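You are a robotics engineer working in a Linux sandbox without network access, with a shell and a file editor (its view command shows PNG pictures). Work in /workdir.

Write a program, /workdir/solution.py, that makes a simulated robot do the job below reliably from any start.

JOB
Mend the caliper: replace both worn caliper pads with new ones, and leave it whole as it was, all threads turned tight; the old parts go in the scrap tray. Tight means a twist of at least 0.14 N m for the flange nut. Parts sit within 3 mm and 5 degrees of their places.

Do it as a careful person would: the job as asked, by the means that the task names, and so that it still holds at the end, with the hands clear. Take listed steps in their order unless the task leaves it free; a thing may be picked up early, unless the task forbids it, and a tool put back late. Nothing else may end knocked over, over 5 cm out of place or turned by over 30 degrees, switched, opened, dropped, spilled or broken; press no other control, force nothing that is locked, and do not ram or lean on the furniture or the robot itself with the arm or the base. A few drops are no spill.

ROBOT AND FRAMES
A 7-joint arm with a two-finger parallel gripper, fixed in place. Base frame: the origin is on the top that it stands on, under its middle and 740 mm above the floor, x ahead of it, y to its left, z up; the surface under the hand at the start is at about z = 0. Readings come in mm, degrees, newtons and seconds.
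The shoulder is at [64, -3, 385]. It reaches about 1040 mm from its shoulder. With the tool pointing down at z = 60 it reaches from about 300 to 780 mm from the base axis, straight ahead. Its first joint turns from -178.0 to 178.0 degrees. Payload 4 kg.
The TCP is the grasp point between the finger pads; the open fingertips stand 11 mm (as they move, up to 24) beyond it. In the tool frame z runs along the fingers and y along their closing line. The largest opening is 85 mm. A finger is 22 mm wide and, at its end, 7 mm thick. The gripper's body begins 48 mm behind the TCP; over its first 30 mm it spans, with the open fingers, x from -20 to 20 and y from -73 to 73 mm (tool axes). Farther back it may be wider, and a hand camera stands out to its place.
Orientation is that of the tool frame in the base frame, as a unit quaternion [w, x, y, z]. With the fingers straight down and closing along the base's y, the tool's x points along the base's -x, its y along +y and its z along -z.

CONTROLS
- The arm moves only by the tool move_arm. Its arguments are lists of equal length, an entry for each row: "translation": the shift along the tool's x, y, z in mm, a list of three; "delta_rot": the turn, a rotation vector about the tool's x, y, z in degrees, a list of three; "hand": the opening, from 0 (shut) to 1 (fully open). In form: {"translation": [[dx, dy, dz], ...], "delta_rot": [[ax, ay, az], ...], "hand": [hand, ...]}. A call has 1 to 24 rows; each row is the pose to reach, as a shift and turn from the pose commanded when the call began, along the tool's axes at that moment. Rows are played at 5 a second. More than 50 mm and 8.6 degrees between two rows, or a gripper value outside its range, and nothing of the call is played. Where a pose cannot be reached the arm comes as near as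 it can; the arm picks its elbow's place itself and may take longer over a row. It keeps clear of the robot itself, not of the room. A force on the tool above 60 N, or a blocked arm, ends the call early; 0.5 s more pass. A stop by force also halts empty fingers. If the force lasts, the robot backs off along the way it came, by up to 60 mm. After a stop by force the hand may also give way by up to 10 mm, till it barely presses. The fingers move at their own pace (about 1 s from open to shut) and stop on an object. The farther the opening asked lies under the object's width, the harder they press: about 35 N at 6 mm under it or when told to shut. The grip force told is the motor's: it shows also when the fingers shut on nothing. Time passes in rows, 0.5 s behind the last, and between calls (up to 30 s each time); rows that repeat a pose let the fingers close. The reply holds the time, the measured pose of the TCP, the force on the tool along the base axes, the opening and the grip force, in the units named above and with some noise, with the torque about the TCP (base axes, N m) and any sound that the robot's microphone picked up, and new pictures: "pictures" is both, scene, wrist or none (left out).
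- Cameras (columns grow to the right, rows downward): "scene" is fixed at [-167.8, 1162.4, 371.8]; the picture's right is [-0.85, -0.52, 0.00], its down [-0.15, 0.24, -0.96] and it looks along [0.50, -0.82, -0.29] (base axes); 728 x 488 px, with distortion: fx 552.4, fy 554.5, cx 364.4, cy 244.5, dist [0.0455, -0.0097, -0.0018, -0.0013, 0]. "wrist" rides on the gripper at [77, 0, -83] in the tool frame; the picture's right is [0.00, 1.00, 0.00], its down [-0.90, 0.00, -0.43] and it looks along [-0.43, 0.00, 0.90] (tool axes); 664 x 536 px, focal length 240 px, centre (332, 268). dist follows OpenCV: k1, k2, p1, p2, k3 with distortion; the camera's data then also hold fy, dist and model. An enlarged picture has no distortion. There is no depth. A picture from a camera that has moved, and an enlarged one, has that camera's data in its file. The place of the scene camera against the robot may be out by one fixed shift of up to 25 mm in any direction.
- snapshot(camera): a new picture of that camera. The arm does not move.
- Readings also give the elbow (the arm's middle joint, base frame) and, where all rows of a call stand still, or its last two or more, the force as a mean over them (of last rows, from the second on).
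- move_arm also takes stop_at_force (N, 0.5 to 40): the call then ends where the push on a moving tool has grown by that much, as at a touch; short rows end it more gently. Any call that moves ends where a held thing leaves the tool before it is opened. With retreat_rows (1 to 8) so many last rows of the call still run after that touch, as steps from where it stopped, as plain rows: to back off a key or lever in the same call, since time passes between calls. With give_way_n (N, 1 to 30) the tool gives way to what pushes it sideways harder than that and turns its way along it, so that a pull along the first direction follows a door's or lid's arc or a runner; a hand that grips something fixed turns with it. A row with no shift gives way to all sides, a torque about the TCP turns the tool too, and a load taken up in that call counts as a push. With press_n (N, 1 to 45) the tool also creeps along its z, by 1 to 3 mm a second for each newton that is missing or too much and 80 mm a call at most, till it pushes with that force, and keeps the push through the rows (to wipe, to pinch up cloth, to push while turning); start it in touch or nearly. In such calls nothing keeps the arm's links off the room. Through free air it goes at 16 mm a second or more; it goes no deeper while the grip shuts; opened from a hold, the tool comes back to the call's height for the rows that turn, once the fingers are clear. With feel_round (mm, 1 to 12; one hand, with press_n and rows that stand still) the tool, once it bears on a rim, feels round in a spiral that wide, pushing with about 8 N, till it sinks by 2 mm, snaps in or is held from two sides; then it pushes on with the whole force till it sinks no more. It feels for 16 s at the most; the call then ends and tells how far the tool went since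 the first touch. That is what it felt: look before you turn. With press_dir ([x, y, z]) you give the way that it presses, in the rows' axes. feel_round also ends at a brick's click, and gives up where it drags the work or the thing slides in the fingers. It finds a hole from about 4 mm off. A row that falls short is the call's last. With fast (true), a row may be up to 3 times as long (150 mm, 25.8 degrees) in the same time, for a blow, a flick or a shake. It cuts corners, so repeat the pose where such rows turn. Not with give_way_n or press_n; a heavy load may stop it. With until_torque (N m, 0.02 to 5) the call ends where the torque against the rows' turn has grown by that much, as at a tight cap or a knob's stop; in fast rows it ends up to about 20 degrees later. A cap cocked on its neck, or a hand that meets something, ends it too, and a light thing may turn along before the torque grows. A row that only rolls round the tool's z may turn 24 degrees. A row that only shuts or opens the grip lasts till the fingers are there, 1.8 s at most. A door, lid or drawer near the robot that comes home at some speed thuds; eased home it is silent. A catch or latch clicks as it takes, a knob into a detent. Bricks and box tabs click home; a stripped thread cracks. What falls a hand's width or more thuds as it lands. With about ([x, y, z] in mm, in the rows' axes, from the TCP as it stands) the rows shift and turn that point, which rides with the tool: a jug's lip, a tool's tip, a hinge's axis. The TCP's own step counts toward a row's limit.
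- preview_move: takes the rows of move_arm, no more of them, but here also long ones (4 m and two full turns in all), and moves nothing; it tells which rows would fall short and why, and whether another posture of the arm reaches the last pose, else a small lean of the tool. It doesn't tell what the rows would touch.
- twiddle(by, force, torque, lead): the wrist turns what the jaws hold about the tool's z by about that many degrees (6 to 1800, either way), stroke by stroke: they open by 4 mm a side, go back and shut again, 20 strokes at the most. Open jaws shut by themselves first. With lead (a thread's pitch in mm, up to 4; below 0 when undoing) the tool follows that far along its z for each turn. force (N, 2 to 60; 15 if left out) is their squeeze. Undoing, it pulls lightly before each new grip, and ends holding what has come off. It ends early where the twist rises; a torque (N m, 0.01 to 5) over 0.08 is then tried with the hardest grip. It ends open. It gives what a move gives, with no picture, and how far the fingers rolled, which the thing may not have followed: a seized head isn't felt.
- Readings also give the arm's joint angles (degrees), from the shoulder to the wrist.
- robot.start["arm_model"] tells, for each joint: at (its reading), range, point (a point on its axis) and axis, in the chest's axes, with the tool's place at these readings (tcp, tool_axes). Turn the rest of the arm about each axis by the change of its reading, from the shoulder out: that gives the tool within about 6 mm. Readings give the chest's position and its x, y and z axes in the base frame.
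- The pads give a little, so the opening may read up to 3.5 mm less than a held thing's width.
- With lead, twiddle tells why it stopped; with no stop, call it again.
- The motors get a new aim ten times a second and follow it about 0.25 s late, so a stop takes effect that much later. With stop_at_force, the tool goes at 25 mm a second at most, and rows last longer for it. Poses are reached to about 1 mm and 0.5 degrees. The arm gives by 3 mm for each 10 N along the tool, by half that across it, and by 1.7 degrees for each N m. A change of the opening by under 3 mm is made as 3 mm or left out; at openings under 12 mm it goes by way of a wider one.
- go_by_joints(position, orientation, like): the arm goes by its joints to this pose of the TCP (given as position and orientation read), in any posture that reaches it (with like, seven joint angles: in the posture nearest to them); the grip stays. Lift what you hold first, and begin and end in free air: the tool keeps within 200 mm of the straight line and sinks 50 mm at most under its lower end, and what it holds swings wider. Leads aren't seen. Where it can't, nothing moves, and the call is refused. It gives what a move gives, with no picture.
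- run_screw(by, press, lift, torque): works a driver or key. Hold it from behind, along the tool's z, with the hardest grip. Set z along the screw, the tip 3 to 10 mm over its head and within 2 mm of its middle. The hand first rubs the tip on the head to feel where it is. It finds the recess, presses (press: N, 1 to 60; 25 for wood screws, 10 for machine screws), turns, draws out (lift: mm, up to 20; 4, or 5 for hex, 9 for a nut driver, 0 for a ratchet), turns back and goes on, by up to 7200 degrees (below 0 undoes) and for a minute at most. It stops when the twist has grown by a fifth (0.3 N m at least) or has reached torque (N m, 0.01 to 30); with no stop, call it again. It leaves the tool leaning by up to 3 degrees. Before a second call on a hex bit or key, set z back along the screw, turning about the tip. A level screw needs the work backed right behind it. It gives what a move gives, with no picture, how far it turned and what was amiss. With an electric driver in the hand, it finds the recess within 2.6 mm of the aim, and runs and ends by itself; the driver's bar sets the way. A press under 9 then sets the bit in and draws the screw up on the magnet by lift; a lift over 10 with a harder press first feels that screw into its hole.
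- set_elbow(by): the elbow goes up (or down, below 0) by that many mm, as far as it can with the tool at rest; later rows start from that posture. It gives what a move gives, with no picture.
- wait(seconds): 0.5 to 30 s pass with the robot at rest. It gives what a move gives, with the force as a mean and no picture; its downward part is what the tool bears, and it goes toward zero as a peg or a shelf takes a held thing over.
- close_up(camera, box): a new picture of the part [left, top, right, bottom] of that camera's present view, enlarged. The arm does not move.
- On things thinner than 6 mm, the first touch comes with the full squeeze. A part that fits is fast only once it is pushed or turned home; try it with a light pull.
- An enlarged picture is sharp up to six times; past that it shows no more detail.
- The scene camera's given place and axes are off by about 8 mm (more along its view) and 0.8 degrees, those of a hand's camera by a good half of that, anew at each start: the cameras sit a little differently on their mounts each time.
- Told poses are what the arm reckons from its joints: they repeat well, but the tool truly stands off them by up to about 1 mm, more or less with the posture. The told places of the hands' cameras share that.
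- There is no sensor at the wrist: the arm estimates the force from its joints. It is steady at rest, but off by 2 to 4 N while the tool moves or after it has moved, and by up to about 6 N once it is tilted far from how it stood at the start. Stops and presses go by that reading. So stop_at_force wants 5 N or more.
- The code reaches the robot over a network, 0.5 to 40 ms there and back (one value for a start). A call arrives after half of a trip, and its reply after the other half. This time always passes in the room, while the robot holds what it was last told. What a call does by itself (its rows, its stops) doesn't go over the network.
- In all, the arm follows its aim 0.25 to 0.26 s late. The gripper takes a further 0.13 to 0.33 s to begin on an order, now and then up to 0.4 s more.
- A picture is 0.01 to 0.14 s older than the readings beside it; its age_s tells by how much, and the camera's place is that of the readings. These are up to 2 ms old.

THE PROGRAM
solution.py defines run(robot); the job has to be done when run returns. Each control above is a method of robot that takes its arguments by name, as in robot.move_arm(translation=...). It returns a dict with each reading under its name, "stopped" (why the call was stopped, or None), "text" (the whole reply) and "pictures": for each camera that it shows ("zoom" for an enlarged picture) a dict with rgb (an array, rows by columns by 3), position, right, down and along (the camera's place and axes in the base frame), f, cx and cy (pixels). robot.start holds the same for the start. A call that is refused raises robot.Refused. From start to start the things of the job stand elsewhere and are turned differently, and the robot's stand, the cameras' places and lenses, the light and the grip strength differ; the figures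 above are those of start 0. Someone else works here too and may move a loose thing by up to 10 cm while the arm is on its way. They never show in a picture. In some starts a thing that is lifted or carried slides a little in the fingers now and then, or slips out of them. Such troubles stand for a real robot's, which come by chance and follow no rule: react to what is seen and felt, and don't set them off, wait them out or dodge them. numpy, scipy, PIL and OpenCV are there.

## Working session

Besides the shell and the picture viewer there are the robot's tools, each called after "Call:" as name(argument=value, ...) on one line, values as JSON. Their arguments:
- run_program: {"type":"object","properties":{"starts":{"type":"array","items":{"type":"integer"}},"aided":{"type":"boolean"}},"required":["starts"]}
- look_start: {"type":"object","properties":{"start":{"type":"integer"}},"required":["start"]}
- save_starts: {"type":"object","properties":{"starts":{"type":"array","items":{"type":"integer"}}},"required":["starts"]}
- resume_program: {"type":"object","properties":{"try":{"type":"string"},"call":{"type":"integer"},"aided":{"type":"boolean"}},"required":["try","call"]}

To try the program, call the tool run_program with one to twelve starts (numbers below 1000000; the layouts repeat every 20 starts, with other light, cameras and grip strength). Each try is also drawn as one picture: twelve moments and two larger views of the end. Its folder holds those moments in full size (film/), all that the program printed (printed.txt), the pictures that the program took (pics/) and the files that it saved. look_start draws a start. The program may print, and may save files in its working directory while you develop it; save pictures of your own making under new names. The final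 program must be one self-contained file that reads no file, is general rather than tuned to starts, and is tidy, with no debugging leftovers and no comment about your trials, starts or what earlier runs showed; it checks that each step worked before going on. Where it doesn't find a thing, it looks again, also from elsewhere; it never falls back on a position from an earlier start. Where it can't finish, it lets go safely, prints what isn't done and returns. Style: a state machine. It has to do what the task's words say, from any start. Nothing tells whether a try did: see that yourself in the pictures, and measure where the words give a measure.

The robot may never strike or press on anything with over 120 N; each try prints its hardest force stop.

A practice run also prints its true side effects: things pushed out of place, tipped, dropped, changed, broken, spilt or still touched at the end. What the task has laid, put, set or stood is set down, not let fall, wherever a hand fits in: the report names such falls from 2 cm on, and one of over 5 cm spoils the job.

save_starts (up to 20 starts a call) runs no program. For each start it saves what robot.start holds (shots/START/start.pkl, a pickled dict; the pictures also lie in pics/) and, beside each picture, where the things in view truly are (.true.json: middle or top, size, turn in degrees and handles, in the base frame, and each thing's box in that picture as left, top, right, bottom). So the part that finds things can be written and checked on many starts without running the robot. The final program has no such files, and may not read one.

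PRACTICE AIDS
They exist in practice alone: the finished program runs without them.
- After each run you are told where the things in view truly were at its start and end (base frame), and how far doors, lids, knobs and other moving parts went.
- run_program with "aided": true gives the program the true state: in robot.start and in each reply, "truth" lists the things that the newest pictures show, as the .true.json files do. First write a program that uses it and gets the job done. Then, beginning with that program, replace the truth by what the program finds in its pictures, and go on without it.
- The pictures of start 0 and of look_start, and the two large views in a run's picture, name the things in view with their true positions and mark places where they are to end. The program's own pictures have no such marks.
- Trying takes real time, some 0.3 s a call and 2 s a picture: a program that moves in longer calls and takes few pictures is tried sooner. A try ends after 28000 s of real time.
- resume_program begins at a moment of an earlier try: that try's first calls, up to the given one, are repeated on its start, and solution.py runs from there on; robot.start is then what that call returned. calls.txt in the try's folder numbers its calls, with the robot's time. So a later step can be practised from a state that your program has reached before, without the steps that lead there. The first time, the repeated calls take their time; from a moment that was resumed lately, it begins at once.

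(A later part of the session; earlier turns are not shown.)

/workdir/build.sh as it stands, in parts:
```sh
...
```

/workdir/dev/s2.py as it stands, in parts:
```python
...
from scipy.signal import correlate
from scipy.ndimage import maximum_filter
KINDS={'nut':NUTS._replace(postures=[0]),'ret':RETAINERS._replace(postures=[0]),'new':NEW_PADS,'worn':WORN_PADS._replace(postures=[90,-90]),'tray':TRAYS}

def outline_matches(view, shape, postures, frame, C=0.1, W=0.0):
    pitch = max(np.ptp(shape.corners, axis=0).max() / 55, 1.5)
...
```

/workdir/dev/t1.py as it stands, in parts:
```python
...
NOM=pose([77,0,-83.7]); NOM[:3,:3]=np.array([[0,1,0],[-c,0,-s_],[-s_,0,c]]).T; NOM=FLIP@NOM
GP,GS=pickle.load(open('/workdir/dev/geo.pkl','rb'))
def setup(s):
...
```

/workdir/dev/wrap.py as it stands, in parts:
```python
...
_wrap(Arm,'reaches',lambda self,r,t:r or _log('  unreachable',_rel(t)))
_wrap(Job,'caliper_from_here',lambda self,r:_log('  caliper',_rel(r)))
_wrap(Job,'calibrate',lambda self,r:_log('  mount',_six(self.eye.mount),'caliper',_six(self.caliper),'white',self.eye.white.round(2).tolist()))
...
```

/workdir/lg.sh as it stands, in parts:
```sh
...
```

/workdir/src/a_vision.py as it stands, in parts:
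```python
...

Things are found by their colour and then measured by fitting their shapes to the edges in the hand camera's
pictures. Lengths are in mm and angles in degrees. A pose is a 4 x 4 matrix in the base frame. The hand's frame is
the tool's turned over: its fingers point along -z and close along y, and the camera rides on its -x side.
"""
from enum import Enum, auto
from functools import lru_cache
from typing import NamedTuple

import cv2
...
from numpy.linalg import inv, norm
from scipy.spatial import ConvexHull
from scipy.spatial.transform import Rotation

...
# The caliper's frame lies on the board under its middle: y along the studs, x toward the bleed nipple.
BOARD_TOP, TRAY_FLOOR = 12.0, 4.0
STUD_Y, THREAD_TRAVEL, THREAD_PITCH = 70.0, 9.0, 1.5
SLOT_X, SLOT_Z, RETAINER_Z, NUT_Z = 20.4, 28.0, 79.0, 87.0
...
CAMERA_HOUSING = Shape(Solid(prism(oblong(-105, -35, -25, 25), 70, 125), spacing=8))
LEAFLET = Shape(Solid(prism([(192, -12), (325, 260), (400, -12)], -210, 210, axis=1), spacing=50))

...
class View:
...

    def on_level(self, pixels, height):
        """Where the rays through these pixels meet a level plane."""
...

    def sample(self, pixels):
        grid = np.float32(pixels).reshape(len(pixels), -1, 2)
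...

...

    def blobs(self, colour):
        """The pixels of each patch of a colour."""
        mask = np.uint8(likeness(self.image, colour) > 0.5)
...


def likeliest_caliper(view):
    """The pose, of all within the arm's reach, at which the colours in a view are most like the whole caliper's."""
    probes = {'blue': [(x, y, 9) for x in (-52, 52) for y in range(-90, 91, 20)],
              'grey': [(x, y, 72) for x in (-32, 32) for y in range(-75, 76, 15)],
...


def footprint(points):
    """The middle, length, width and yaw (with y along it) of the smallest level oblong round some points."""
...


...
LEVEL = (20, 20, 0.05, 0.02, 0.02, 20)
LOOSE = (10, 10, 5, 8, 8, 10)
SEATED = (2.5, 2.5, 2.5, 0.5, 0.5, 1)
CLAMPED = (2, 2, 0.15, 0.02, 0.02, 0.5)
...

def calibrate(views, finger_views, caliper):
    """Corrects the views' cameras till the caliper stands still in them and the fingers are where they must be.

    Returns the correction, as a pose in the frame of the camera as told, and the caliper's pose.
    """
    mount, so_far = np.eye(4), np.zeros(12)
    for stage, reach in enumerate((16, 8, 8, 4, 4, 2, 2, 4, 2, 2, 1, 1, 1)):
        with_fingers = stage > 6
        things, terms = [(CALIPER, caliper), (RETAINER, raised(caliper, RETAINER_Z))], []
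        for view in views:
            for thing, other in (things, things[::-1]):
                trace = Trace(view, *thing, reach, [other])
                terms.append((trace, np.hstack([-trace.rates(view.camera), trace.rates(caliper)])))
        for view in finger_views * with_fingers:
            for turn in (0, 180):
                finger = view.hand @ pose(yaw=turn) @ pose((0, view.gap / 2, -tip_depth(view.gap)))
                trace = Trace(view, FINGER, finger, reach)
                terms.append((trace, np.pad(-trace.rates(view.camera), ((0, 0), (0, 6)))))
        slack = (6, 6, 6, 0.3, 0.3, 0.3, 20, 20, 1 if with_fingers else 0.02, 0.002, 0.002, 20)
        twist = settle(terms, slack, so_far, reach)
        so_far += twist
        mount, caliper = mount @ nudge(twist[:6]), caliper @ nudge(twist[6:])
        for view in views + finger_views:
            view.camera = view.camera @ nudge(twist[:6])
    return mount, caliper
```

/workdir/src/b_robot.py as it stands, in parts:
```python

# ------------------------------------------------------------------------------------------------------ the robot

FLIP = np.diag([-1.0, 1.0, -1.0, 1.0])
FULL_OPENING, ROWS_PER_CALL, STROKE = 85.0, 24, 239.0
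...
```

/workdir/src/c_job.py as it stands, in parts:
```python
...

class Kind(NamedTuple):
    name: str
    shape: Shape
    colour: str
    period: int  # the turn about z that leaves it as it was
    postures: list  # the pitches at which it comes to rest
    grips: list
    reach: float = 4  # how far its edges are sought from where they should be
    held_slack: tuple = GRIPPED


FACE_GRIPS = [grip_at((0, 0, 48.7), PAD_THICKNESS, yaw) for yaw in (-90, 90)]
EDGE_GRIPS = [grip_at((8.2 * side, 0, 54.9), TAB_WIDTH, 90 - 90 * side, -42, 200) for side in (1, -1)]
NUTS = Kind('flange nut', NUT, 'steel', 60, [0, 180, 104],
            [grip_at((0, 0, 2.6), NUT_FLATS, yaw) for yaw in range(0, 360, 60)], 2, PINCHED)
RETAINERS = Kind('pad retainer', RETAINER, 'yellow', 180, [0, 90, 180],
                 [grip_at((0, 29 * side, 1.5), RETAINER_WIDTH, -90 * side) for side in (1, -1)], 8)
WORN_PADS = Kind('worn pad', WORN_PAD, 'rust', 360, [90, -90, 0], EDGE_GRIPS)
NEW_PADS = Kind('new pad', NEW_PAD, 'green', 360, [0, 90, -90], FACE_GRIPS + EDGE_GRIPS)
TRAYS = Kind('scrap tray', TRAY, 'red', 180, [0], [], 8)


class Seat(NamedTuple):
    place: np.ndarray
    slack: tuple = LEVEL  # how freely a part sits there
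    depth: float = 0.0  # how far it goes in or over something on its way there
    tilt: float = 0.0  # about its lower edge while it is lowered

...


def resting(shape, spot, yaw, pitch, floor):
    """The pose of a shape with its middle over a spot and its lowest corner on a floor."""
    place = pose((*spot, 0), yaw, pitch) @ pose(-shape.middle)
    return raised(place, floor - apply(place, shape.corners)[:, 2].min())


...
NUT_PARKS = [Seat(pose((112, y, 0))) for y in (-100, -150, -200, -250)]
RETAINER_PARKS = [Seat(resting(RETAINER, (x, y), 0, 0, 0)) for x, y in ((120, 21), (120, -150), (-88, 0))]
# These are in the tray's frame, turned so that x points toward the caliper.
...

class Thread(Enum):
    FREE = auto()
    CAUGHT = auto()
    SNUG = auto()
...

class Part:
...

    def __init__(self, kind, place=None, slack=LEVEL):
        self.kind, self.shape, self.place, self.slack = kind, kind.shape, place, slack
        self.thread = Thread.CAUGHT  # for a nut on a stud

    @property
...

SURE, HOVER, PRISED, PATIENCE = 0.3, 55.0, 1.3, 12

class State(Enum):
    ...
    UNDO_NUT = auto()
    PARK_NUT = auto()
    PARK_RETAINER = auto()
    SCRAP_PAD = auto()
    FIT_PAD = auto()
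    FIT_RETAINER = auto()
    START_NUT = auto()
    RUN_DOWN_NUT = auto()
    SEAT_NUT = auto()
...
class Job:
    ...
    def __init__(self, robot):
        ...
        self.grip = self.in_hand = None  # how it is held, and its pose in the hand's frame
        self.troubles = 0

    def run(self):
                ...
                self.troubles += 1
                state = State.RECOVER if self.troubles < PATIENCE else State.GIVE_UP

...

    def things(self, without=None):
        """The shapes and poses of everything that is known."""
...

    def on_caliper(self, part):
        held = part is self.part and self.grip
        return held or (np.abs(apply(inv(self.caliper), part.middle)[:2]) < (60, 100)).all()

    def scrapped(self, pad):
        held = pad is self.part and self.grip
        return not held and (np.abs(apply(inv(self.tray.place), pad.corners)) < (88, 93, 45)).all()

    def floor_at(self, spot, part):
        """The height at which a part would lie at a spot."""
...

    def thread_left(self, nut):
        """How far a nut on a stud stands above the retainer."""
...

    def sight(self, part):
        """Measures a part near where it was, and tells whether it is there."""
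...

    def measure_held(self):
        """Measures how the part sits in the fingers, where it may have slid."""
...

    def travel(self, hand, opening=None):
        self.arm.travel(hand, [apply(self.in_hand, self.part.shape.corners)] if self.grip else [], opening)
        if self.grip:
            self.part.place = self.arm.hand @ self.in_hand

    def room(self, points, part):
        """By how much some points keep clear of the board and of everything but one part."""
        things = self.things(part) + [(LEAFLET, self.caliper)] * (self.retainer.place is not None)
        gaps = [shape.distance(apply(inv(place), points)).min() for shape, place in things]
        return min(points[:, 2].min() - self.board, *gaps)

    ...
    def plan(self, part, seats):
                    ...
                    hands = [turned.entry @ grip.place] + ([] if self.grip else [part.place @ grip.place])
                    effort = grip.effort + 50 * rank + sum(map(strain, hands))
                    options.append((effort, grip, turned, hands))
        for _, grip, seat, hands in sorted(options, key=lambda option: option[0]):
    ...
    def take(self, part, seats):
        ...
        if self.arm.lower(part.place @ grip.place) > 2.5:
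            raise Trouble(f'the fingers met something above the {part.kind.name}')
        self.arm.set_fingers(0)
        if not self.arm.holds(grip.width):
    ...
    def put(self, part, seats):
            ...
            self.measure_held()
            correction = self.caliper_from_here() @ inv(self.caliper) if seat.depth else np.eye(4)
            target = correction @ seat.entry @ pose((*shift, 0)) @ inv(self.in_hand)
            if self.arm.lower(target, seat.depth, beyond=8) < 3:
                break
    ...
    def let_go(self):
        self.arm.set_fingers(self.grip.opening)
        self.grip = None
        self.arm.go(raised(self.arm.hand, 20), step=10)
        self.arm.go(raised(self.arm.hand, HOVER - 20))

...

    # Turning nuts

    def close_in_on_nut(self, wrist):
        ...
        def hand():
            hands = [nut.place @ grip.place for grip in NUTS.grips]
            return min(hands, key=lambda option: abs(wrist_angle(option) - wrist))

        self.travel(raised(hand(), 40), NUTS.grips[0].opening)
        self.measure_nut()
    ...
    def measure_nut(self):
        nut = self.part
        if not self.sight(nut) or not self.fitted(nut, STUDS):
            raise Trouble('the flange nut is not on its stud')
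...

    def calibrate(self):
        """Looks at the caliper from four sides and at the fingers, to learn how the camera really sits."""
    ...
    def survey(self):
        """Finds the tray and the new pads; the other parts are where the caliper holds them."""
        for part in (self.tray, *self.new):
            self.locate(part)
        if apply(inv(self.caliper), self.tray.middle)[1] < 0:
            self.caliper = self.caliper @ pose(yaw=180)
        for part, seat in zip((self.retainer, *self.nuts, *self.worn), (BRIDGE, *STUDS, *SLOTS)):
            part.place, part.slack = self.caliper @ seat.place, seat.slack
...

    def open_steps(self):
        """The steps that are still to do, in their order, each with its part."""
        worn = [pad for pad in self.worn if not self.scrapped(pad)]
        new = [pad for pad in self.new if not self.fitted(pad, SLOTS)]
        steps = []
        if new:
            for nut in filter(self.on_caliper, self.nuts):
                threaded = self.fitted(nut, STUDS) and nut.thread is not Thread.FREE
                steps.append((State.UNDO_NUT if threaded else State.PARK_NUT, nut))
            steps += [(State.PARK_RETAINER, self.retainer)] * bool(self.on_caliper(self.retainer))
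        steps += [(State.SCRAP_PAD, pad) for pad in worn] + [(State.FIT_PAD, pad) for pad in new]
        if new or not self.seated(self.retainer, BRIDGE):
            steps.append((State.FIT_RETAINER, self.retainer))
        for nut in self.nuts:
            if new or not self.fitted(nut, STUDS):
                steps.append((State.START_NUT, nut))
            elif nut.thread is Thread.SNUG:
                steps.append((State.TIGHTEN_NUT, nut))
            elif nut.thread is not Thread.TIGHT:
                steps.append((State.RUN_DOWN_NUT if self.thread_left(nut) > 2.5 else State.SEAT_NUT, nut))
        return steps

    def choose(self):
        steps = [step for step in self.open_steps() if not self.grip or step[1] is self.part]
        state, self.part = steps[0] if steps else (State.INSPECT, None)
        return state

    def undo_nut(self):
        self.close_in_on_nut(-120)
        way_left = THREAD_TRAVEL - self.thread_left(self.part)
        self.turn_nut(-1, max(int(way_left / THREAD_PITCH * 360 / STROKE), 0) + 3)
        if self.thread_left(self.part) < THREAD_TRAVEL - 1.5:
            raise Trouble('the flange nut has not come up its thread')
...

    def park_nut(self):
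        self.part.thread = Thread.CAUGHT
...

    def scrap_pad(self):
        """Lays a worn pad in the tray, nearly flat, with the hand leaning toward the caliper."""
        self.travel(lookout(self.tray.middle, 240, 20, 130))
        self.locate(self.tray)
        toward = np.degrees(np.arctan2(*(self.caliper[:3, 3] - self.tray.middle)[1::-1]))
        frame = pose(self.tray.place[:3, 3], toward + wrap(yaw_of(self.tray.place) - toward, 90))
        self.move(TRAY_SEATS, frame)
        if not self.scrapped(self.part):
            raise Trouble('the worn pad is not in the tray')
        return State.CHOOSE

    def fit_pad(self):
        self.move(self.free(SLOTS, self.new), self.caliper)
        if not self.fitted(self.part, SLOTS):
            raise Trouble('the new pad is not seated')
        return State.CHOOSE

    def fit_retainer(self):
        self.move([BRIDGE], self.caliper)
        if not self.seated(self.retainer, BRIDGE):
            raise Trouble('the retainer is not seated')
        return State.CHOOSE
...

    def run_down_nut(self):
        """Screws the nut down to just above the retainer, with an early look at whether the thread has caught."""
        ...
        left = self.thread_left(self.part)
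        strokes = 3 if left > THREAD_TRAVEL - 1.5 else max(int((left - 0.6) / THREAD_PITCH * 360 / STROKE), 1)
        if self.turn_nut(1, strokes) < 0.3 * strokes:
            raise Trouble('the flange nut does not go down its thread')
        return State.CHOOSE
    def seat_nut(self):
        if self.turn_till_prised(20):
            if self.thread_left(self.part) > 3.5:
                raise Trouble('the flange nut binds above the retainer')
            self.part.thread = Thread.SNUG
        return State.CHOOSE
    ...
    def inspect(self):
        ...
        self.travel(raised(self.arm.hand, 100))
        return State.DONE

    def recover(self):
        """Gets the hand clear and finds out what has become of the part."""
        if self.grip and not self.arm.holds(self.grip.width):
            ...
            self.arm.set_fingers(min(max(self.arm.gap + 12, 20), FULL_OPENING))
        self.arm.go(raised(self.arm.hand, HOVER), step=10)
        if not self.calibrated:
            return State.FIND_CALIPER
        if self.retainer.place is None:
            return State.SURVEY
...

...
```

```bash
cd /workdir && cp -r src /tmp/src_023 && cat dev/ed.py && cat > /tmp/e1.py <<'E'
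import sys; sys.path.insert(0,'/workdir/dev')
from ed import edit
A='/workdir/src/a_vision.py'; B='/workdir/src/b_robot.py'; C='/workdir/src/c_job.py'
src=open(A).read()
def between(s,a,b): i=s.index(a); return s[i:s.index(b,i)]
edit(A,
("Things are found by their colour and then measured by fitting their shapes to the edges in the hand camera's\npictures. Lengths are in mm and angles in degrees. A pose is a 4 x 4 matrix in the base frame. The hand's frame is\nthe tool's turned over: its fingers point along -z and close along y, and the camera rides on its -x side.",
 "Things are found by their colours and outlines in the hand camera's pictures, and measured by fitting their shapes\nto the edges there. Lengths are in mm and angles in degrees. A pose is a 4 x 4 matrix in the base frame. The hand's\nframe is the tool's turned over: its fingers point along -z and close along y, and the camera rides on its -x side."),
("from scipy.spatial import ConvexHull\n","from scipy.ndimage import maximum_filter\nfrom scipy.signal import correlate\nfrom scipy.spatial import ConvexHull\n"),
(between(src,"    def on_level(","    def sample("),""),
(between(src,"\n    def blobs(","\n\ndef likeliest_caliper"),""),
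(between(src,"def footprint(","\n\n# ------"),
'''def likely_places(view, shape, postures, frame):
    """Where a shape in one of some postures has its upper edges on a view's edges, round a frame: the best first."""
    pitch, colour = max(np.ptp(shape.corners, axis=0).max() / 55, 1.5), shape.solids[0].colour
    grid = np.mgrid[-200:200:pitch, -420:420:pitch, :1][..., 0].transpose(1, 2, 0)
    shown = view.shows(apply(frame, grid.reshape(-1, 3))).reshape(grid.shape[:2])

    @lru_cache(maxsize=None)
    def edges_at(height):
        """The edges near the shape's colour, as seen on a level: complex numbers at twice their angle."""
        rgb = view.sample(view.project(apply(raised(frame, height), grid)))
        slopes = np.tensordot((1, 1j), np.gradient(np.log(rgb + 20), axis=(0, 1)), axes=1)
        near = cv2.dilate(likenesses(rgb, np.full(len(rgb), colour)), np.ones((5, 5)))
        edges = np.square(slopes).sum(axis=2) / (np.square(np.abs(slopes)).sum(axis=2) + 0.01)
        return np.complex64(edges * shown * (0.2 + 0.8 * near))

    best, owner = np.zeros(shown.shape), np.zeros(shown.shape, int)
    for index, posture in enumerate(postures):
        points = apply(posture, shape.edges[:, 0])
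        tangent, first, second = (shape.edges[:, 1:] @ posture[:3, :3].T).transpose(1, 0, 2)
        upper, levels, score = (first[:, 2] > 0.9) != (second[:, 2] > 0.9), 4 * np.round(points[:, 2] / 4), 0
        for height in np.unique(levels[upper]):
            here, stencil = upper & (levels == height), np.zeros((91, 91), np.complex64)
            cells = np.round(points[here, :2] / pitch).astype(int) + 45
            np.add.at(stencil, tuple(cells.T), -np.square(tangent[here, :2] @ (1, 1j)))
            score = score + correlate(edges_at(height), stencil, 'same', 'fft').real / upper.sum()
        owner[score > best], best = index, np.maximum(best, score)
    peaks = sorted(zip(*np.nonzero((best == maximum_filter(best, 7)) & (best > 0.15))), key=lambda cell: -best[cell])
    return [frame @ pose(grid[cell]) @ postures[owner[cell]] for cell in peaks]
'''),
("LOOSE = (10, 10, 5, 8, 8, 10)\n",""),
(between(src,"def calibrate(","    return mount, caliper"),
'''def calibrate(views, finger_views, caliper):
    """Corrects the views' cameras till the caliper stands still in them and the fingers are where they must be.

    The unknowns are a twist of the camera on its mount, one of the caliper, and the arm's own error at each view.
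    Returns the correction, as a pose in the frame of the camera as told, and the caliper's pose.
    """
    mount, so_far = np.eye(4), np.zeros(12 + 3 * len(views))
    for stage, reach in enumerate((16, 8, 8, 4, 4, 2, 2, 4, 2, 2, 1, 1, 1)):
        with_fingers = stage > 6
        things, terms = [(CALIPER, caliper), (RETAINER, raised(caliper, RETAINER_Z))], []
        for view, own in zip(views, np.eye(len(views))):
            for thing, other in (things, things[::-1]):
                trace = Trace(view, *thing, reach, [other])
                rates = [-trace.rates(view.camera), trace.rates(caliper), np.kron(own, -trace.across)]
                terms.append((trace, np.hstack(rates)))
        for view in finger_views * with_fingers:
            for turn in (0, 180):
                finger = view.hand @ pose(yaw=turn) @ pose((0, view.gap / 2, -tip_depth(view.gap)))
                trace = Trace(view, FINGER, finger, reach)
                terms.append((trace, np.pad(-trace.rates(view.camera), ((0, 0), (0, len(so_far) - 6)))))
        slack = [6, 6, 6, 0.3, 0.3, 0.3, 20, 20, 1 if with_fingers else 0.02, 0.002, 0.002, 20] + [0.4] * 3 * len(views)
        twist = settle(terms, slack, so_far, reach)
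        so_far += twist
        mount, caliper = mount @ nudge(twist[:6]), caliper @ nudge(twist[6:12])
        for view in views + finger_views:
            view.camera = view.camera @ nudge(twist[:6])
        for view, error in zip(views, twist[12:].reshape(-1, 3)):
            view.camera = pose(error) @ view.camera
'''),
("BOARD_TOP, TRAY_FLOOR = 12.0, 4.0\n","BOARD_TOP, BOARD_MIDDLE, BOARD_HALF, TRAY_FLOOR = 12.0, (30, 0), (140, 360), 4.0\n"),
)
src=open(C).read()
kinds=between(src,"class Kind(NamedTuple):","class Seat(NamedTuple)")
edit(C,
(kinds,""),
("def resting(shape, spot, yaw, pitch, floor):\n    \"\"\"The pose of a shape with its middle over a spot and its lowest corner on a floor.\"\"\"\n    place = pose((*spot, 0), yaw, pitch) @ pose(-shape.middle)\n    return raised(place, floor - apply(place, shape.corners)[:, 2].min())\n",
 '''def grounded(shape, place, floor):
    return raised(place, floor - apply(place, shape.corners)[:, 2].min())


def resting(shape, spot=(0, 0), yaw=0, pitch=0, floor=0):
    """The pose of a shape with its middle over a spot and its lowest corner on a floor."""
    return grounded(shape, pose((*spot, 0), yaw, pitch) @ pose(-shape.middle), floor)
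'''),
("resting(RETAINER, (x, y), 0, 0, 0)) for x, y in","resting(RETAINER, spot)) for spot in"),
("class Thread(Enum):\n    FREE = auto()\n",'''class Kind(NamedTuple):
    name: str
    shape: Shape
    period: int  # the turn about z that leaves it as it was
    lookalikes: tuple  # turns about z that change its looks only a little
    postures: tuple  # the pitches at which it comes to rest
    seats: list
    grips: list
    reach: float = 4  # how far its edges are sought from where they should be
    held_slack: tuple = GRIPPED


NUT_GRIPS = [grip_at((0, 0, 2.6), NUT_FLATS, yaw) for yaw in range(0, 360, 60)]
BAR_GRIPS = [grip_at((0, 29 * side, 1.5), RETAINER_WIDTH, -90 * side) for side in (1, -1)]
FACE_GRIPS = [grip_at((0, 0, 48.7), PAD_THICKNESS, yaw) for yaw in (-90, 90)]
EDGE_GRIPS = [grip_at((8.2 * side, 0, 54.9), TAB_WIDTH, 90 - 90 * side, -42, 200) for side in (1, -1)]
NUTS = Kind('flange nut', NUT, 60, (0, 20, 40), (0,), STUDS, NUT_GRIPS, 2, PINCHED)
RETAINERS = Kind('pad retainer', RETAINER, 180, (0,), (0,), [BRIDGE], BAR_GRIPS, 8)
WORN_PADS = Kind('worn pad', WORN_PAD, 360, (0, 180), (90, -90), SLOTS, EDGE_GRIPS)
NEW_PADS = Kind('new pad', NEW_PAD, 360, (0, 180), (0, 90, -90), SLOTS, FACE_GRIPS + EDGE_GRIPS)
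TRAYS = Kind('scrap tray', TRAY, 180, (0, 90), (0,), [], [], 8)


class Thread(Enum):
    JAMMED = auto()
    FREE = auto()
'''),
("    def __init__(self, kind, place=None, slack=LEVEL):\n        self.kind, self.shape, self.place, self.slack = kind, kind.shape, place, slack\n        self.thread = Thread.CAUGHT  # for a nut on a stud\n",
 "    def __init__(self, kind):\n        self.kind, self.shape, self.place, self.slack = kind, kind.shape, None, LEVEL\n        self.thread = Thread.CAUGHT  # for a nut on a stud\n        self.blocked = []  # the yaws of the hand at which the fingers met something on their way to it\n"),
("SURE, HOVER, PRISED, PATIENCE = 0.3, 55.0, 1.3, 12","SURE, CERTAIN = 0.3, 0.45  # agreements of a fit\nHOVER, PRISED, PATIENCE = 55.0, 1.3, 14"),
(between(src,"    def things(self","    def on_caliper("),
'''    def others(self, part):
        """The other parts whose places are known."""
        parts = (self.tray, self.retainer, *self.nuts, *self.worn, *self.new)
        return [other for other in parts if other is not part and other.place is not None]

    def things(self, without=None):
        """The shapes and poses of everything that is known."""
        return [(CALIPER, self.caliper)] + [(part.shape, part.place) for part in self.others(without)]

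    def held(self, part):
        return part is self.part and self.grip is not None

    def seated(self, part, seat):
        """Whether a part is in a seat of the caliper. A nut is at any height on its stud."""
        offset = inv(self.caliper @ seat.place) @ part.place
        aside, height, turn = norm(offset[:2, 3]), offset[2, 3], wrap(yaw_of(offset), part.kind.period)
        if part.kind is NUTS:
            home = aside < 5 and -THREAD_TRAVEL - 3 < height < 5
        else:
            home = aside < 4 and abs(height) < 3 and abs(turn) < 5
        return home and lean(offset) < 6 and not self.held(part)

    def fitted(self, part):
        return any(self.seated(part, seat) for seat in part.kind.seats)

    def free_seats(self, part):
        return [seat for seat in part.kind.seats if not any(self.seated(other, seat) for other in self.others(part))]

'''),
("        held = part is self.part and self.grip\n        return held or","        return self.held(part) or"),
("        held = pad is self.part and self.grip\n        return not held and","        return not self.held(pad) and"),
(between(src,"    def floor_at(","    def thread_left("),
'''    def landed(self, part, place):
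        """A pose of a part, brought down on the tray's floor, the board or the bench."""
        middle, floor = apply(place, part.shape.middle), self.board
        if (np.abs(apply(inv(self.caliper), middle)[:2] - BOARD_MIDDLE) > BOARD_HALF).any():
            floor -= BOARD_TOP
        elif self.tray in self.others(part) and (np.abs(apply(inv(self.tray.place), middle)[:2]) < 85).all():
            floor += TRAY_FLOOR
        return grounded(part.shape, place, floor)

'''),
(between(src,"    def sight(self","    def measure_held("),
'''    def measure(self, part, guess, slack, anew=False):
        """Fits a part to an enlarged view, near a guess or from a rough one: the agreement, its pose and the slack."""
        view = self.eye.look(apply(guess, part.shape.corners))
        if slack is THREADED:
            caliper = self.caliper_in(view)
            stud = min((caliper @ seat.place for seat in STUDS), key=lambda place: apart(place, guess))
            guess = pose((*stud[:2, 3], guess[2, 3]), yaw_of(guess))
        guesses = [guess @ pose(yaw=turn) for turn in (part.kind.lookalikes if anew or part.kind is NUTS else (0,))]
        if slack is LEVEL:
            guesses = [self.landed(part, guess) for guess in guesses]
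        reach = 8 if anew and slack is LEVEL else part.kind.reach
        return *best_fit(part.shape, guesses, [view], slack, reach, self.things(part)), slack

    def caliper_in(self, view):
        """The caliper as seen from the present posture of the arm, which is what counts for a close fit."""
        return fit(CALIPER, self.caliper, [view], CLAMPED, 4, self.things()[1:])

    def sight(self, part):
        """Measures a part near where it was, and tells whether it is there."""
        if part.place is None:
            return False
        score, place, _ = self.measure(part, part.place, part.slack)
        if score > SURE:
            part.place = place
        return score > SURE

    def search(self, part):
        """Measures a part in turn at the likely places in view: where its outline shows, and in its free seats."""
        view, kind, others = self.eye.whole(), part.kind, self.things(part)

        def possible(place):
            points = apply(place, kind.shape.skin)
            unclaimed = all(apart(place, other) > 12 for shape, other in others if shape is kind.shape)
            return unclaimed and self.room(points, part) > -4 and view.shows(points, others).mean() > 0.3

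        postures = [resting(kind.shape, yaw=yaw, pitch=pitch)
                    for pitch in kind.postures for yaw in range(0, kind.period, 4)]
        places = (self.landed(part, place) for place in likely_places(view, kind.shape, postures, self.caliper))
        for place in islice(filter(possible, places), 3):
            yield self.measure(part, place, LEVEL, anew=True)
        for seat in self.free_seats(part) if part.place is not None else []:
            if view.shows(apply(self.caliper @ seat.place, kind.shape.corners)).all():
                yield self.measure(part, self.caliper @ seat.place, seat.slack, anew=True)

    def sightings(self, part):
        """Searches from above where a part was, and then from above the whole board."""
        near = [] if part.place is None else [lookout(part.middle, 240, *how) for how in ((20, 120), (110,), (-70,))]
        board = [lookout(apply(self.caliper, (0, y, 0)), height, wrist)
                 for y, height, wrist in ((0, 380, 110), (-200, 300, 20), (180, 300, 20), (0, 300, -70))]
        for hand in filter(self.arm.reaches, near + board):
            self.travel(hand, FULL_OPENING if self.grip is None else None)
            if part.place is not None:
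                yield self.measure(part, part.place, part.slack)
            yield from self.search(part)

    def locate(self, part):
        """Finds a part where it was, or else goes on looking till it is certain or there is nowhere left to look."""
        if self.sight(part):
            return
        best = (SURE, None, None)
        for sighting in self.sightings(part):
            best = max(best, sighting, key=lambda entry: entry[0])
            if best[0] > CERTAIN:
                break
        if best[1] is None:
            raise Trouble(f'the {part.kind.name} is nowhere to be seen')
        _, part.place, part.slack = best

'''),
("        things = self.things(part) + [(LEAFLET, self.caliper)] * (self.retainer.place is not None)\n        gaps = [shape.distance(apply(inv(place), points)).min() for shape, place in things]\n        return min(points[:, 2].min() - self.board, *gaps)",
 "        things = self.things(part) + [(BOARD, self.caliper), (LEAFLET, self.caliper)]\n        return min(shape.distance(apply(inv(place), points)).min() for shape, place in things)"),
('"""By how much some points keep clear of the board and of everything but one part."""','"""By how much some points keep clear of everything but one part."""'),
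("                    effort = grip.effort + 50 * rank + sum(map(strain, hands))\n",
 "                    failures = sum(abs(wrap(yaw_of(hands[-1]) - yaw, 180)) < 20 for yaw in part.blocked)\n                    effort = grip.effort + 50 * rank + 100 * failures + sum(map(strain, hands))\n"),
("            raise Trouble(f'the fingers met something above the {part.kind.name}')\n","            part.blocked.append(yaw_of(self.arm.hand))\n            raise Trouble(f'the fingers met something above the {part.kind.name}')\n"),
("            correction = self.caliper_from_here() @ inv(self.caliper) if seat.depth else np.eye(4)\n            target = correction @ seat.entry @ pose((*shift, 0)) @ inv(self.in_hand)\n",
 "            target = seat.entry @ pose((*shift, 0)) @ inv(self.in_hand)\n            if seat.depth:\n                view = self.eye.look(apply(self.caliper, CALIPER.corners), 0)\n                target = self.caliper_in(view) @ inv(self.caliper) @ target\n"),
("not self.sight(nut) or not self.fitted(nut, STUDS)","not self.sight(nut) or not self.fitted(nut)"),
("        for part in (self.tray, *self.new):\n            self.locate(part)\n        if apply(inv(self.caliper), self.tray.middle)[1] < 0:\n            self.caliper = self.caliper @ pose(yaw=180)\n",
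 "        self.locate(self.tray)\n        if apply(inv(self.caliper), self.tray.middle)[1] < 0:\n            self.caliper = self.caliper @ pose(yaw=180)\n        for pad in self.new:\n            self.locate(pad)\n"),
(between(src,"        new = [pad for pad in self.new if not self.fitted","    def choose("),
'''        new = [pad for pad in self.new if not self.fitted(pad)]
        steps = []
        for nut in filter(self.on_caliper, self.nuts):
            if new or nut.thread in (Thread.JAMMED, Thread.FREE):
                threaded = self.fitted(nut) and nut.thread is not Thread.FREE
                steps.append((State.UNDO_NUT if threaded else State.PARK_NUT, nut))
        if new and self.on_caliper(self.retainer):
            steps.append((State.PARK_RETAINER, self.retainer))
        steps += [(State.SCRAP_PAD, pad) for pad in worn] + [(State.FIT_PAD, pad) for pad in new]
        if new or not self.fitted(self.retainer):
            steps.append((State.FIT_RETAINER, self.retainer))
        for nut in self.nuts:
            if new or not self.fitted(nut):
                steps.append((State.START_NUT, nut))
            elif nut.thread is Thread.SNUG:
                steps.append((State.TIGHTEN_NUT, nut))
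            elif nut.thread is not Thread.TIGHT:
                steps.append((State.RUN_DOWN_NUT if self.thread_left(nut) > 2.5 else State.SEAT_NUT, nut))
        return steps

'''),
("        self.locate(self.tray)\n        toward =","        for part in [self.tray] + [pad for pad in self.worn if not self.on_caliper(pad)]:\n            self.locate(part)\n        if self.scrapped(self.part):\n            return State.CHOOSE\n        toward ="),
(between(src,"    def fit_pad(","    def run_down_nut("),
'''    def fit_pad(self):
        return self.install()

    def fit_retainer(self):
        return self.install()

    def start_nut(self):
        return self.install()

'''),
("    # Turning nuts\n",'''    def install(self):
        self.move(self.free_seats(self.part), self.caliper)
        if not self.fitted(self.part):
            raise Trouble(f'the {self.part.kind.name} is not in its seat')
        return State.CHOOSE

    # Turning nuts
'''),
("max(int((left - 0.6) / THREAD_PITCH * 360 / STROKE), 1)\n        if self.turn_nut(1, strokes) < 0.3 * strokes:\n","max(int((left - 1) / THREAD_PITCH * 360 / STROKE), 1)\n        if self.turn_nut(1, strokes) < 0.6 * strokes - 1:\n            self.part.thread = Thread.JAMMED\n"),
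("            if self.thread_left(self.part) > 3.5:\n","            if self.thread_left(self.part) > 3.5:\n                self.part.thread = Thread.JAMMED\n"),
("        self.arm.go(raised(self.arm.hand, HOVER), step=10)\n        if not self.calibrated","        self.arm.go(raised(self.arm.hand, np.clip(250 - self.arm.hand[2, 3], 0, HOVER)), step=10)\n        if not self.calibrated"),
)
s=open(C).read().replace("NUTS.grips[0].opening","NUT_GRIPS[0].opening").replace("in NUTS.grips]","in NUT_GRIPS]"); open(C,'w').write(s)
edit(A,("from functools import lru_cache\n","from functools import lru_cache\nfrom itertools import islice\n"),
("BOARD_TOP, BOARD_MIDDLE, BOARD_HALF, TRAY_FLOOR = 12.0, (30, 0), (140, 360), 4.0\n","BOARD_TOP, TRAY_FLOOR = 12.0, 4.0\n"),
("LEAFLET = Shape(","BOARD = Shape(Solid(prism(oblong(-110, 170, -360, 360), -100, 0), spacing=100),\n              Solid(prism(oblong(-900, 900, -900, 900), -100, -BOARD_TOP), spacing=300))\nLEAFLET = Shape("))
edit(C,("        if (np.abs(apply(inv(self.caliper), middle)[:2] - BOARD_MIDDLE) > BOARD_HALF).any():\n","        if BOARD.distance(apply(inv(self.caliper), [middle]) * (1, 1, 0)) > 0.1:\n"))
E
python3 /tmp/e1.py && sed -i "s/_wrap(Job,'caliper_from_here',lambda self,r:_log('  caliper',_rel(r)))/_wrap(Job,'caliper_in',lambda self,r,v:_log('  caliper',_rel(r)[:4]))/" dev/wrap.py && ./build.sh
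```

```text
def edit(p,*pairs):
    s=open(p).read()
    for a,b in pairs:
        assert a in s,(p,a)
        s=s.replace(a,b)
    open(p,'w').write(s)
1288 dev/prog.py
```

```bash
cd /workdir && cat > /tmp/e2.py <<'E'
import sys; sys.path.insert(0,'/workdir/dev')
from ed import edit
C='/workdir/src/c_job.py'
def between(s,a,b): i=s.index(a); return s[i:s.index(b,i)]
src=open(C).read()
edit(C,
("aside < 4 and abs(height) < 3 and","aside < 4 and abs(height) < 2.5 and"),
("self.travel(hand, FULL_OPENING if self.grip is None else None)","self.travel(hand, FULL_OPENING)"),
(between(src,"    def travel(self, hand","    def room("),
'''    def travel(self, hand, opening=None):
        """Moves the hand over everything. The fingers go to the opening only if they are empty."""
        if self.grip:
            self.arm.travel(hand, [apply(self.in_hand, self.part.shape.corners)])
            self.part.place = self.arm.hand @ self.in_hand
        else:
            self.arm.travel(hand, opening=opening)

'''),
("    PARK_NUT = auto()\n    PARK_RETAINER = auto()\n    SCRAP_PAD = auto()\n    FIT_PAD = auto()\n    FIT_RETAINER = auto()\n    START_NUT = auto()\n","    PARK = auto()\n    SCRAP = auto()\n    INSTALL = auto()\n"),
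(between(src,"    def install(self):","    # Turning nuts"),""),
(between(src,"    def open_steps(","    def undo_nut("),
'''    def open_steps(self):
        """The steps that are still to do, in their order, each with its part."""
        pads_due = [pad for pad in self.new if not self.fitted(pad)]
        retainer_due = pads_due or not self.fitted(self.retainer)
        steps = []
        for nut in filter(self.on_caliper, self.nuts):
            if retainer_due or nut.thread in (Thread.JAMMED, Thread.FREE):
                threaded = self.fitted(nut) and nut.thread is not Thread.FREE
                steps.append((State.UNDO_NUT if threaded else State.PARK, nut))
        if pads_due and self.on_caliper(self.retainer):
            steps.append((State.PARK, self.retainer))
        steps += [(State.SCRAP, pad) for pad in self.worn if not self.scrapped(pad)]
        steps += [(State.INSTALL, pad) for pad in pads_due]
        if retainer_due:
            steps.append((State.INSTALL, self.retainer))
        for nut in self.nuts:
            if retainer_due or not self.fitted(nut):
                steps.append((State.INSTALL, nut))
            elif nut.thread is Thread.SNUG:
                steps.append((State.TIGHTEN_NUT, nut))
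            elif nut.thread is not Thread.TIGHT:
                steps.append((State.RUN_DOWN_NUT if self.thread_left(nut) > 3 else State.SEAT_NUT, nut))
        return steps

    def choose(self):
        """Picks the next step; what is in the hand is dealt with first."""
        steps = [step for step in self.open_steps() if not self.grip or self.held(step[1])]
        state, self.part = steps[0] if steps else (State.INSPECT, None)
        self.steps += 1
        return state if self.steps < MOST_STEPS else State.GIVE_UP

'''),
(between(src,"    def park_nut(","    def scrap_pad("),
'''    def park(self):
        """Sets a nut or the retainer down on the board. A nut that proves to be stuck is undone further."""
        self.part.thread = Thread.CAUGHT
        self.move(NUT_PARKS if self.part.kind is NUTS else RETAINER_PARKS, self.caliper)
        return State.CHOOSE

'''),
("    def scrap_pad(self):","    def scrap(self):"),
(between(src,"    def fit_pad(","    def run_down_nut("),
'''    def install(self):
        """Puts a new pad, the retainer or a nut in its seat."""
        self.move(self.free_seats(self.part), self.caliper)
        if not self.fitted(self.part):
            raise Trouble(f'the {self.part.kind.name} is not in its seat')
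        return State.CHOOSE

'''),
("< 0.6 * strokes - 1:","< 0.3 * strokes:"),
("self.thread_left(self.part) > 3.5:","self.thread_left(self.part) > 2.5:"),
("        self.troubles = 0\n","        self.steps = self.troubles = 0\n"),
("self.troubles < PATIENCE","self.troubles < MOST_TROUBLES"),
("HOVER, PRISED, PATIENCE = 55.0, 1.3, 14","HOVER = 55.0  # the height from which a part is measured before it is gripped\nPRISED = 1.3  # how far a seated nut has to force the jaws apart\nMOST_STEPS, MOST_TROUBLES = 80, 14"),
("            self.grip = None\n        if not self.grip:\n","            self.grip, self.part.place, self.part.slack = None, self.arm.hand @ self.in_hand, LEVEL\n        if not self.grip:\n"),
(between(src,"        steps = self.open_steps() if self.retainer","        return State.DONE\n\n\ndef run"),
'''        if self.retainer.place is None:
            print('Not done: the whole job')
        else:
            steps = [f"{state.name.lower().replace('_', ' ')} ({part.kind.name})" for state, part in self.open_steps()]
            print('Not done:', ', '.join(steps) or 'the last inspection')
'''),
)
E
python3 /tmp/e2.py && ./build.sh && cat dev/t8.py | head -40
```

```text
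1284 dev/prog.py
from prog import *
import pickle,time
np.set_printoptions(legacy='1.25',suppress=True,linewidth=200,precision=1)
def six(M): return np.r_[M[:3,3],Rotation.from_matrix(M[:3,:3]).as_euler('ZYX',degrees=True)].round(1)
class R:
    start=pickle.load(open('/workdir/shots/0/start.pkl','rb'))
    def preview_move(s,**k): return {'text':'ok'}
j=Job(R()); C=j.caliper=pose((275,480,12))
j.tray.place=C@pose((0,250,0))
for p,x in zip(j.new,(-45,30)): p.place=C@pose((x,-230,0))
for part, seat in zip((j.retainer, *j.nuts, *j.worn), (BRIDGE, *STUDS, *SLOTS)): part.place=C@seat.place
def room(hand,grip,part):
    P=apply(hand,np.vstack([hand_shape(grip.opening).skin,CAMERA_HOUSING.skin]))
    return round(P[:,2].min()-12,1),[round(float(s.distance(apply(inv(p),P)).min()),1) for s,p in j.things(part)][:4]
def do(part,seats,frame):
    seats=[s._replace(place=frame@s.place) for s in seats]; t=time.time()
    seats=[s for s in seats if s.depth or j.room(apply(s.place,part.shape.skin),part)>-.5]
    try: g,s=j.plan(part,seats)
    except Trouble as e:
        print(e,len(seats),[(room(part.place@g.place,g,part),[room(s.entry@g.place,g,part) for s in seats]) for g in part.kind.grips]); return
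    print(part.kind.name,len(seats),six(inv(C)@part.place@g.place),room(part.place@g.place,g,part),'->',six(inv(C)@s.entry@g.place),room(s.entry@g.place,g,part),round(time.time()-t,2)); part.place=s.place
print([(a.name,b.kind.name) for a,b in j.open_steps()])
for n in j.nuts: do(n,NUT_PARKS,C)
do(j.retainer,RETAINER_PARKS,C)
for w in j.worn: do(w,TRAY_SEATS,j.tray.place@pose(yaw=-90))
for w in j.new: do(w,j.free(SLOTS,j.new),C)
do(j.retainer,[BRIDGE],C)
for n in j.nuts: do(n,j.free(STUDS,j.nuts),C)
print([(a.name,b.kind.name) for a,b in j.open_steps()])
```

Call:
run_program(starts=[44,45,46], aided=true)

```text
start 44: the program ran to its end; ended at 599 s after 348 calls; force stops 0; side effects: none; picture: runs/024_start44/film.png
truly, at the start (base frame, mm): pad retainer middle [225.0, 530.0, 92.0], turned -90.0 degrees; new caliper pad middle [185.0, 300.0, 45.0], turned -90.0 degrees; new caliper pad middle [260.0, 300.0, 45.0], turned -90.0 degrees; flange nut middle [225.0, 600.0, 104.0], turned -90.0 degrees; flange nut middle [225.0, 460.0, 104.0], turned -90.0 degrees; worn caliper pad middle [206.0, 530.0, 73.0], turned -90.0 degrees; worn caliper pad middle [244.0, 530.0, 73.0], turned 90.0 degrees; scrap top [225.0, 780.0, 16.0], turned -90.0 degrees
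truly, at the end (base frame, mm): pad retainer middle [345.0, 551.0, 19.0], turned -90.0 degrees; new caliper pad middle [213.0, 298.0, 27.0], turned -90.0 degrees; new caliper pad middle [210.0, 530.0, 73.0], turned -90.0 degrees; flange nut middle [338.0, 381.0, 18.0], turned 30.0 degrees; flange nut middle [337.0, 430.0, 18.0], turned 30.0 degrees; worn caliper pad middle [224.0, 822.0, 20.0], turned -180.0 degrees; worn caliper pad middle [225.0, 748.0, 20.0], turned 0.0 degrees; scrap top [225.0, 780.0, 16.0], turned -90.0 degrees; blue shorts middle [245.0, 26.0, 33.0], its own corners (two of the hem, then the upper outer ends) [[237.0, -26.0, 1.0], [354.0, -21.0, 1.0], [368.0, 87.0, 3.0], [219.0, 114.0, 3.0]], the middle of its top edge [324.0, 43.0, 1.0], 18% lying open
INSTALL: stopped in row 4: the held thing left the tool; the commanded pose is now the measured one
INSTALL: there is no way to take the new pad where it is to go
solution.py:1324: UserWarning: Gimbal lock detected. Setting third angle to zero since it is not possible to uniquely determine all angles.
  _log('  fit',_N[id(shape)],'pic',views[0].n,f'{s:.2f}',*(('in hand',_six(inv(views[0].hand)@p)) if pivot is not None else (_rel(p),)),_truth(shape,p))
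INSTALL: there is no way to take the new pad where it is to go
INSTALL: there is no way to take the new pad where it is to go
INSTALL: there is no way to take the new pad where it is to go
INSTALL: there is no way to take the new pad where it is to go
INSTALL: there is no way to take the new pad where it is to go
INSTALL: there is no way to take the new pad where it is to go
INSTALL: there is no way to take the new pad where it is to go
INSTALL: there is no way to take the new pad where it is to go
INSTALL: there is no way to take the new pad where it is to go
INSTALL: there is no way to take the new pad where it is to go
INSTALL: there is no way to take the new pad where it is to go
INSTALL: there is no way to take the new pad where it is to go
Not done: install (new pad), install (pad retainer), install (flange nut), install (flange nut)
clock 598.6

start 45: the program ran to its end; ended at 864 s after 422 calls; force stops 0; side effects: none; picture: runs/024_start45/film.png
truly, at the start (base frame, mm): pad retainer middle [275.0, 430.0, 92.0], turned -90.0 degrees; new caliper pad middle [236.0, 200.0, 45.0], turned -90.0 degrees; new caliper pad middle [311.0, 200.0, 45.0], turned -90.0 degrees; flange nut middle [275.0, 500.0, 104.0], turned -90.0 degrees; flange nut middle [275.0, 360.0, 104.0], turned -90.0 degrees; worn caliper pad middle [256.0, 430.0, 73.0], turned -90.0 degrees; worn caliper pad middle [294.0, 430.0, 73.0], turned 90.0 degrees; scrap top [275.0, 680.0, 16.0], turned -90.0 degrees; brake caliper middle [275.0, 430.0, 63.0], turned -90.0 degrees; caliper board middle [305.0, 430.0, 13.0], turned -90.0 degrees; scrap tray middle [275.0, 680.0, 27.0], turned -90.0 degrees
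truly, at the end (base frame, mm): pad retainer middle [275.0, 430.0, 92.0], turned -91.0 degrees; new caliper pad middle [290.0, 431.0, 73.0], turned 89.0 degrees; new caliper pad middle [260.0, 431.0, 73.0], turned -90.0 degrees; flange nut middle [275.0, 501.0, 104.0], turned 6.0 degrees; flange nut middle [275.0, 361.0, 104.0], turned 6.0 degrees; worn caliper pad middle [275.0, 720.0, 20.0], turned 180.0 degrees; worn caliper pad middle [274.0, 648.0, 20.0], turned 0.0 degrees; scrap top [275.0, 680.0, 16.0], turned -90.0 degrees; brake caliper middle [275.0, 431.0, 63.0], turned -90.0 degrees; caliper board middle [305.0, 430.0, 13.0], turned -90.0 degrees; caliper leaflet middle [566.0, 360.0, 133.0], turned -92.0 degrees; scrap tray middle [275.0, 680.0, 27.0], turned -90.0 degrees
clock 863.6

start 46: the program ran to its end; ended at 938 s after 434 calls; force stops 0; side effects: none; picture: runs/024_start46/film.png
truly, at the start (base frame, mm): pad retainer middle [225.0, 480.0, 92.0], turned -90.0 degrees; new caliper pad middle [186.0, 250.0, 45.0], turned -90.0 degrees; new caliper pad middle [261.0, 250.0, 45.0], turned -90.0 degrees; flange nut middle [225.0, 550.0, 104.0], turned -90.0 degrees; flange nut middle [225.0, 410.0, 104.0], turned -90.0 degrees; worn caliper pad middle [206.0, 480.0, 73.0], turned -90.0 degrees; worn caliper pad middle [244.0, 480.0, 73.0], turned 90.0 degrees; scrap top [225.0, 730.0, 16.0], turned -90.0 degrees; brake caliper middle [225.0, 480.0, 63.0], turned -90.0 degrees; caliper board middle [255.0, 480.0, 13.0], turned -90.0 degrees; scrap tray middle [225.0, 730.0, 27.0], turned -90.0 degrees
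truly, at the end (base frame, mm): pad retainer middle [225.0, 480.0, 92.0], turned -90.0 degrees; new caliper pad middle [210.0, 480.0, 73.0], turned -90.0 degrees; new caliper pad middle [239.0, 479.0, 73.0], turned 90.0 degrees; flange nut middle [225.0, 549.0, 104.0], turned 8.0 degrees; flange nut middle [224.0, 409.0, 104.0], turned 7.0 degrees; worn caliper pad middle [225.0, 768.0, 20.0], turned 180.0 degrees; worn caliper pad middle [225.0, 696.0, 20.0], turned 0.0 degrees; scrap top [225.0, 729.0, 16.0], turned -90.0 degrees; brake caliper middle [225.0, 479.0, 63.0], turned -90.0 degrees; caliper board middle [255.0, 479.0, 13.0], turned -90.0 degrees; caliper leaflet middle [518.0, 496.0, 133.0], turned -87.0 degrees; scrap tray middle [225.0, 729.0, 27.0], turned -90.0 degrees
clock 938.4
```

```bash
cd /workdir && ./lg.sh 024_start44 | awk '$1>=370' | grep -v '^[0-9]* fingers 85' | head -48; ./sm.sh 024 | grep F=
```

```text
374 fit worn pic 43 0.57 [19.8 -0.1 27.8 -179.9 0 0] err [-0.6 -0.4 -0.2] tilt 0
379 lower short 0.3 lateral [0.2 0.4] hand [12.4 0.3 100.6 0 -41.8 0.2] F [0.8, -1.9, 2.3]
380 fingers 0 27.9 22.8
391 fit worn pic 44 0.46 in hand [-42.8 -0.2 -59.7 179.9 -42.6 0.2] err [0.2 0.1 -0.5] tilt 69
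396 lower short -7.7 lateral [-0.1 -0.3] hand [-0.3 183.7 33.4 -90.2 26.5 -0.2] F [1.2, -1.1, 1.2]
397 fingers 41.0 40.7 0.0
399 fit worn pic 45 0.58 [-0.1 252 6.5 -31.6 -90 121.5] err [-0.1 0.6 -0.1] tilt 90
399 == INSTALL
404 fit new pic 46 0.70 [-44.9 -229.6 0 0 0 0] err [0.6 0.1 0] tilt 0
409 lower short 0.5 lateral [-0.2 0.4] hand [-45.1 -229.2 73.4 -90.1 0 -0.2] F [0.0, -1.8, 1.8]
411 fingers 0 4.8 21.2
414 !! INSTALL: stopped in row 4: the held thing left the tool; the commanded pose is now the measured one
414 == RECOVER
415 fingers 20 19.9 0.0
416 fit new pic 47 0.07 [-33 -230.8 0.1 0 0.1 0.1] err [-15.4 0.8 18] tilt 122 <<<<
419 fit new pic 48 0.07 [-51.3 -232.3 0.1 0 0.1 0.1] err [-33.7 -0.7 18] tilt 122 <<<<
419 fit new pic 50 0.12 [-30.3 -232.3 0 180 0 0] err [-23.8 -0.6 18] tilt 122 <<<<
419 fit new pic 51 0.12 [-30.3 -232.3 0 180 0 0] err [-23.8 -0.6 18] tilt 122 <<<<
419 fit new pic 52 0.12 [-30.3 -232.3 0 180 0 0] err [-23.8 -0.6 18] tilt 122 <<<<
426 fit new pic 53 0.07 [-51.9 -233.8 0.1 0 0.1 0.1] err [-34.3 -2.2 18] tilt 122 <<<<
426 fit new pic 55 0.13 [-33.3 -233.7 0 179.9 0 0] err [-26.7 -2 18] tilt 122 <<<<
426 fit new pic 56 0.11 [-32.7 -232.7 0 0 0 0] err [-15.2 -1 18] tilt 122 <<<<
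426 fit new pic 57 0.13 [-6.6 -227.4 0 0 0 0] err [10.9 4.2 18] tilt 122 <<<<
426 fit new pic 58 0.08 [-19.6 -0.2 28 0 0 0] err [-2.1 231.4 46] tilt 122 <<<<
426 fit new pic 59 0.07 [18.5 -0.3 27.3 -179.9 0 0] err [-22 229.4 27.2] tilt 0 <<<<
436 fit new pic 60 0.07 [-34.3 -231.9 0.1 0 0.1 0.1] err [-16.7 -0.3 18] tilt 122 <<<<
436 fit new pic 62 0.36 [-38.8 -232.2 13.5 91.9 90 91.9] err [6.3 -0.5 -7] tilt 122 <<<<
436 fit new pic 63 0.16 [-32.4 -233.3 0 180 0 0] err [-25.9 -1.6 18] tilt 122 <<<<
436 fit new pic 64 0.15 [-32.4 -233.3 0 180 0 0] err [-25.9 -1.6 18] tilt 122 <<<<
436 fit new pic 65 0.11 [-20.8 -0.4 27.4 -0.6 0 0] err [-3.2 231.2 45.3] tilt 122 <<<<
446 fit new pic 66 0.10 [-34.3 -228.4 0.1 -0.3 0.1 0.1] err [-16.7 3.2 18] tilt 122 <<<<
446 fit new pic 68 0.27 [-38.1 -239.6 13.5 93.8 90 93.8] err [6.9 -7.9 -7] tilt 122 <<<<
446 fit new pic 69 0.11 [-31.5 -246.6 0 -178.9 0 0] err [-25 -15.1 18] tilt 122 <<<<
446 fit new pic 70 0.12 [-31.5 -255.4 0 -178.9 0 0] err [-25 -23.8 18] tilt 122 <<<<
446 fit new pic 71 0.12 [-20.4 -1.1 27.9 0 0 0] err [-2.8 230.5 45.8] tilt 122 <<<<
446 fit new pic 72 0.10 [18.9 -0.9 28.2 -179.9 0 0] err [-21.5 228.8 28.2] tilt 0 <<<<
455 fit new pic 73 0.06 [-33.7 -229.5 0.1 0 0.1 0.1] err [-16.1 2.1 18] tilt 122 <<<<
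455 fit new pic 75 0.40 [-39.5 -232.6 13.5 -102 90 -102] err [5.5 -0.9 -7] tilt 122 <<<<
455 fit new pic 76 0.27 [3.3 -233.2 13.5 -108.4 90 73.2] err [-17.7 -0.7 -7] tilt 122 <<<<
455 fit new pic 77 0.05 [-0.4 -225.1 0 0 0 0] err [17.1 6.6 18] tilt 122 <<<<
462 fit new pic 78 0.00 [-45.7 -229.5 0.1 0 0.1 0.1] err [-28.2 2.2 18] tilt 122 <<<<
462 fit new pic 80 0.09 [-4.4 -191.4 0 -35.8 0 0] err [12.1 37 18] tilt 122 <<<<
462 fit new pic 81 0.23 [28 -162 0 3.2 0 0] err [-1.5 68 0] tilt 0 <<<<
462 fit new pic 82 0.15 [4.4 -256.2 13.5 -90.4 90 89.5] err [-16.6 -24.6 -7] tilt 122 <<<<
462 fit new pic 83 0.09 [-19.2 -1 28.7 0 0 0] err [-1.7 230.6 46.6] tilt 122 <<<<
462 fit new pic 84 0.09 [18.8 1 27 -179.8 0 0] err [-21.7 230.6 26.9] tilt 0 <<<<
470 fit new pic 85 0.07 [-29.6 -205.5 0.1 -5 0.1 0.1] err [-12.1 25.7 18] tilt 122 <<<<
470 fit new pic 87 0.25 [-40.8 -240.8 13.5 -126.4 90 -126.3] err [4.2 -9.2 -7] tilt 122 <<<<
024_start44 F=23.2 nuts z0.0 past0 z-0.0 past60  minscore 0.46 tray
024_start45 F=29.3 nuts z87.4 past24 z89.0 past25  minscore 0.38 worn
024_start46 F=26.1 nuts z87.3 past23 z90.1 past22  minscore 0.38 new
```

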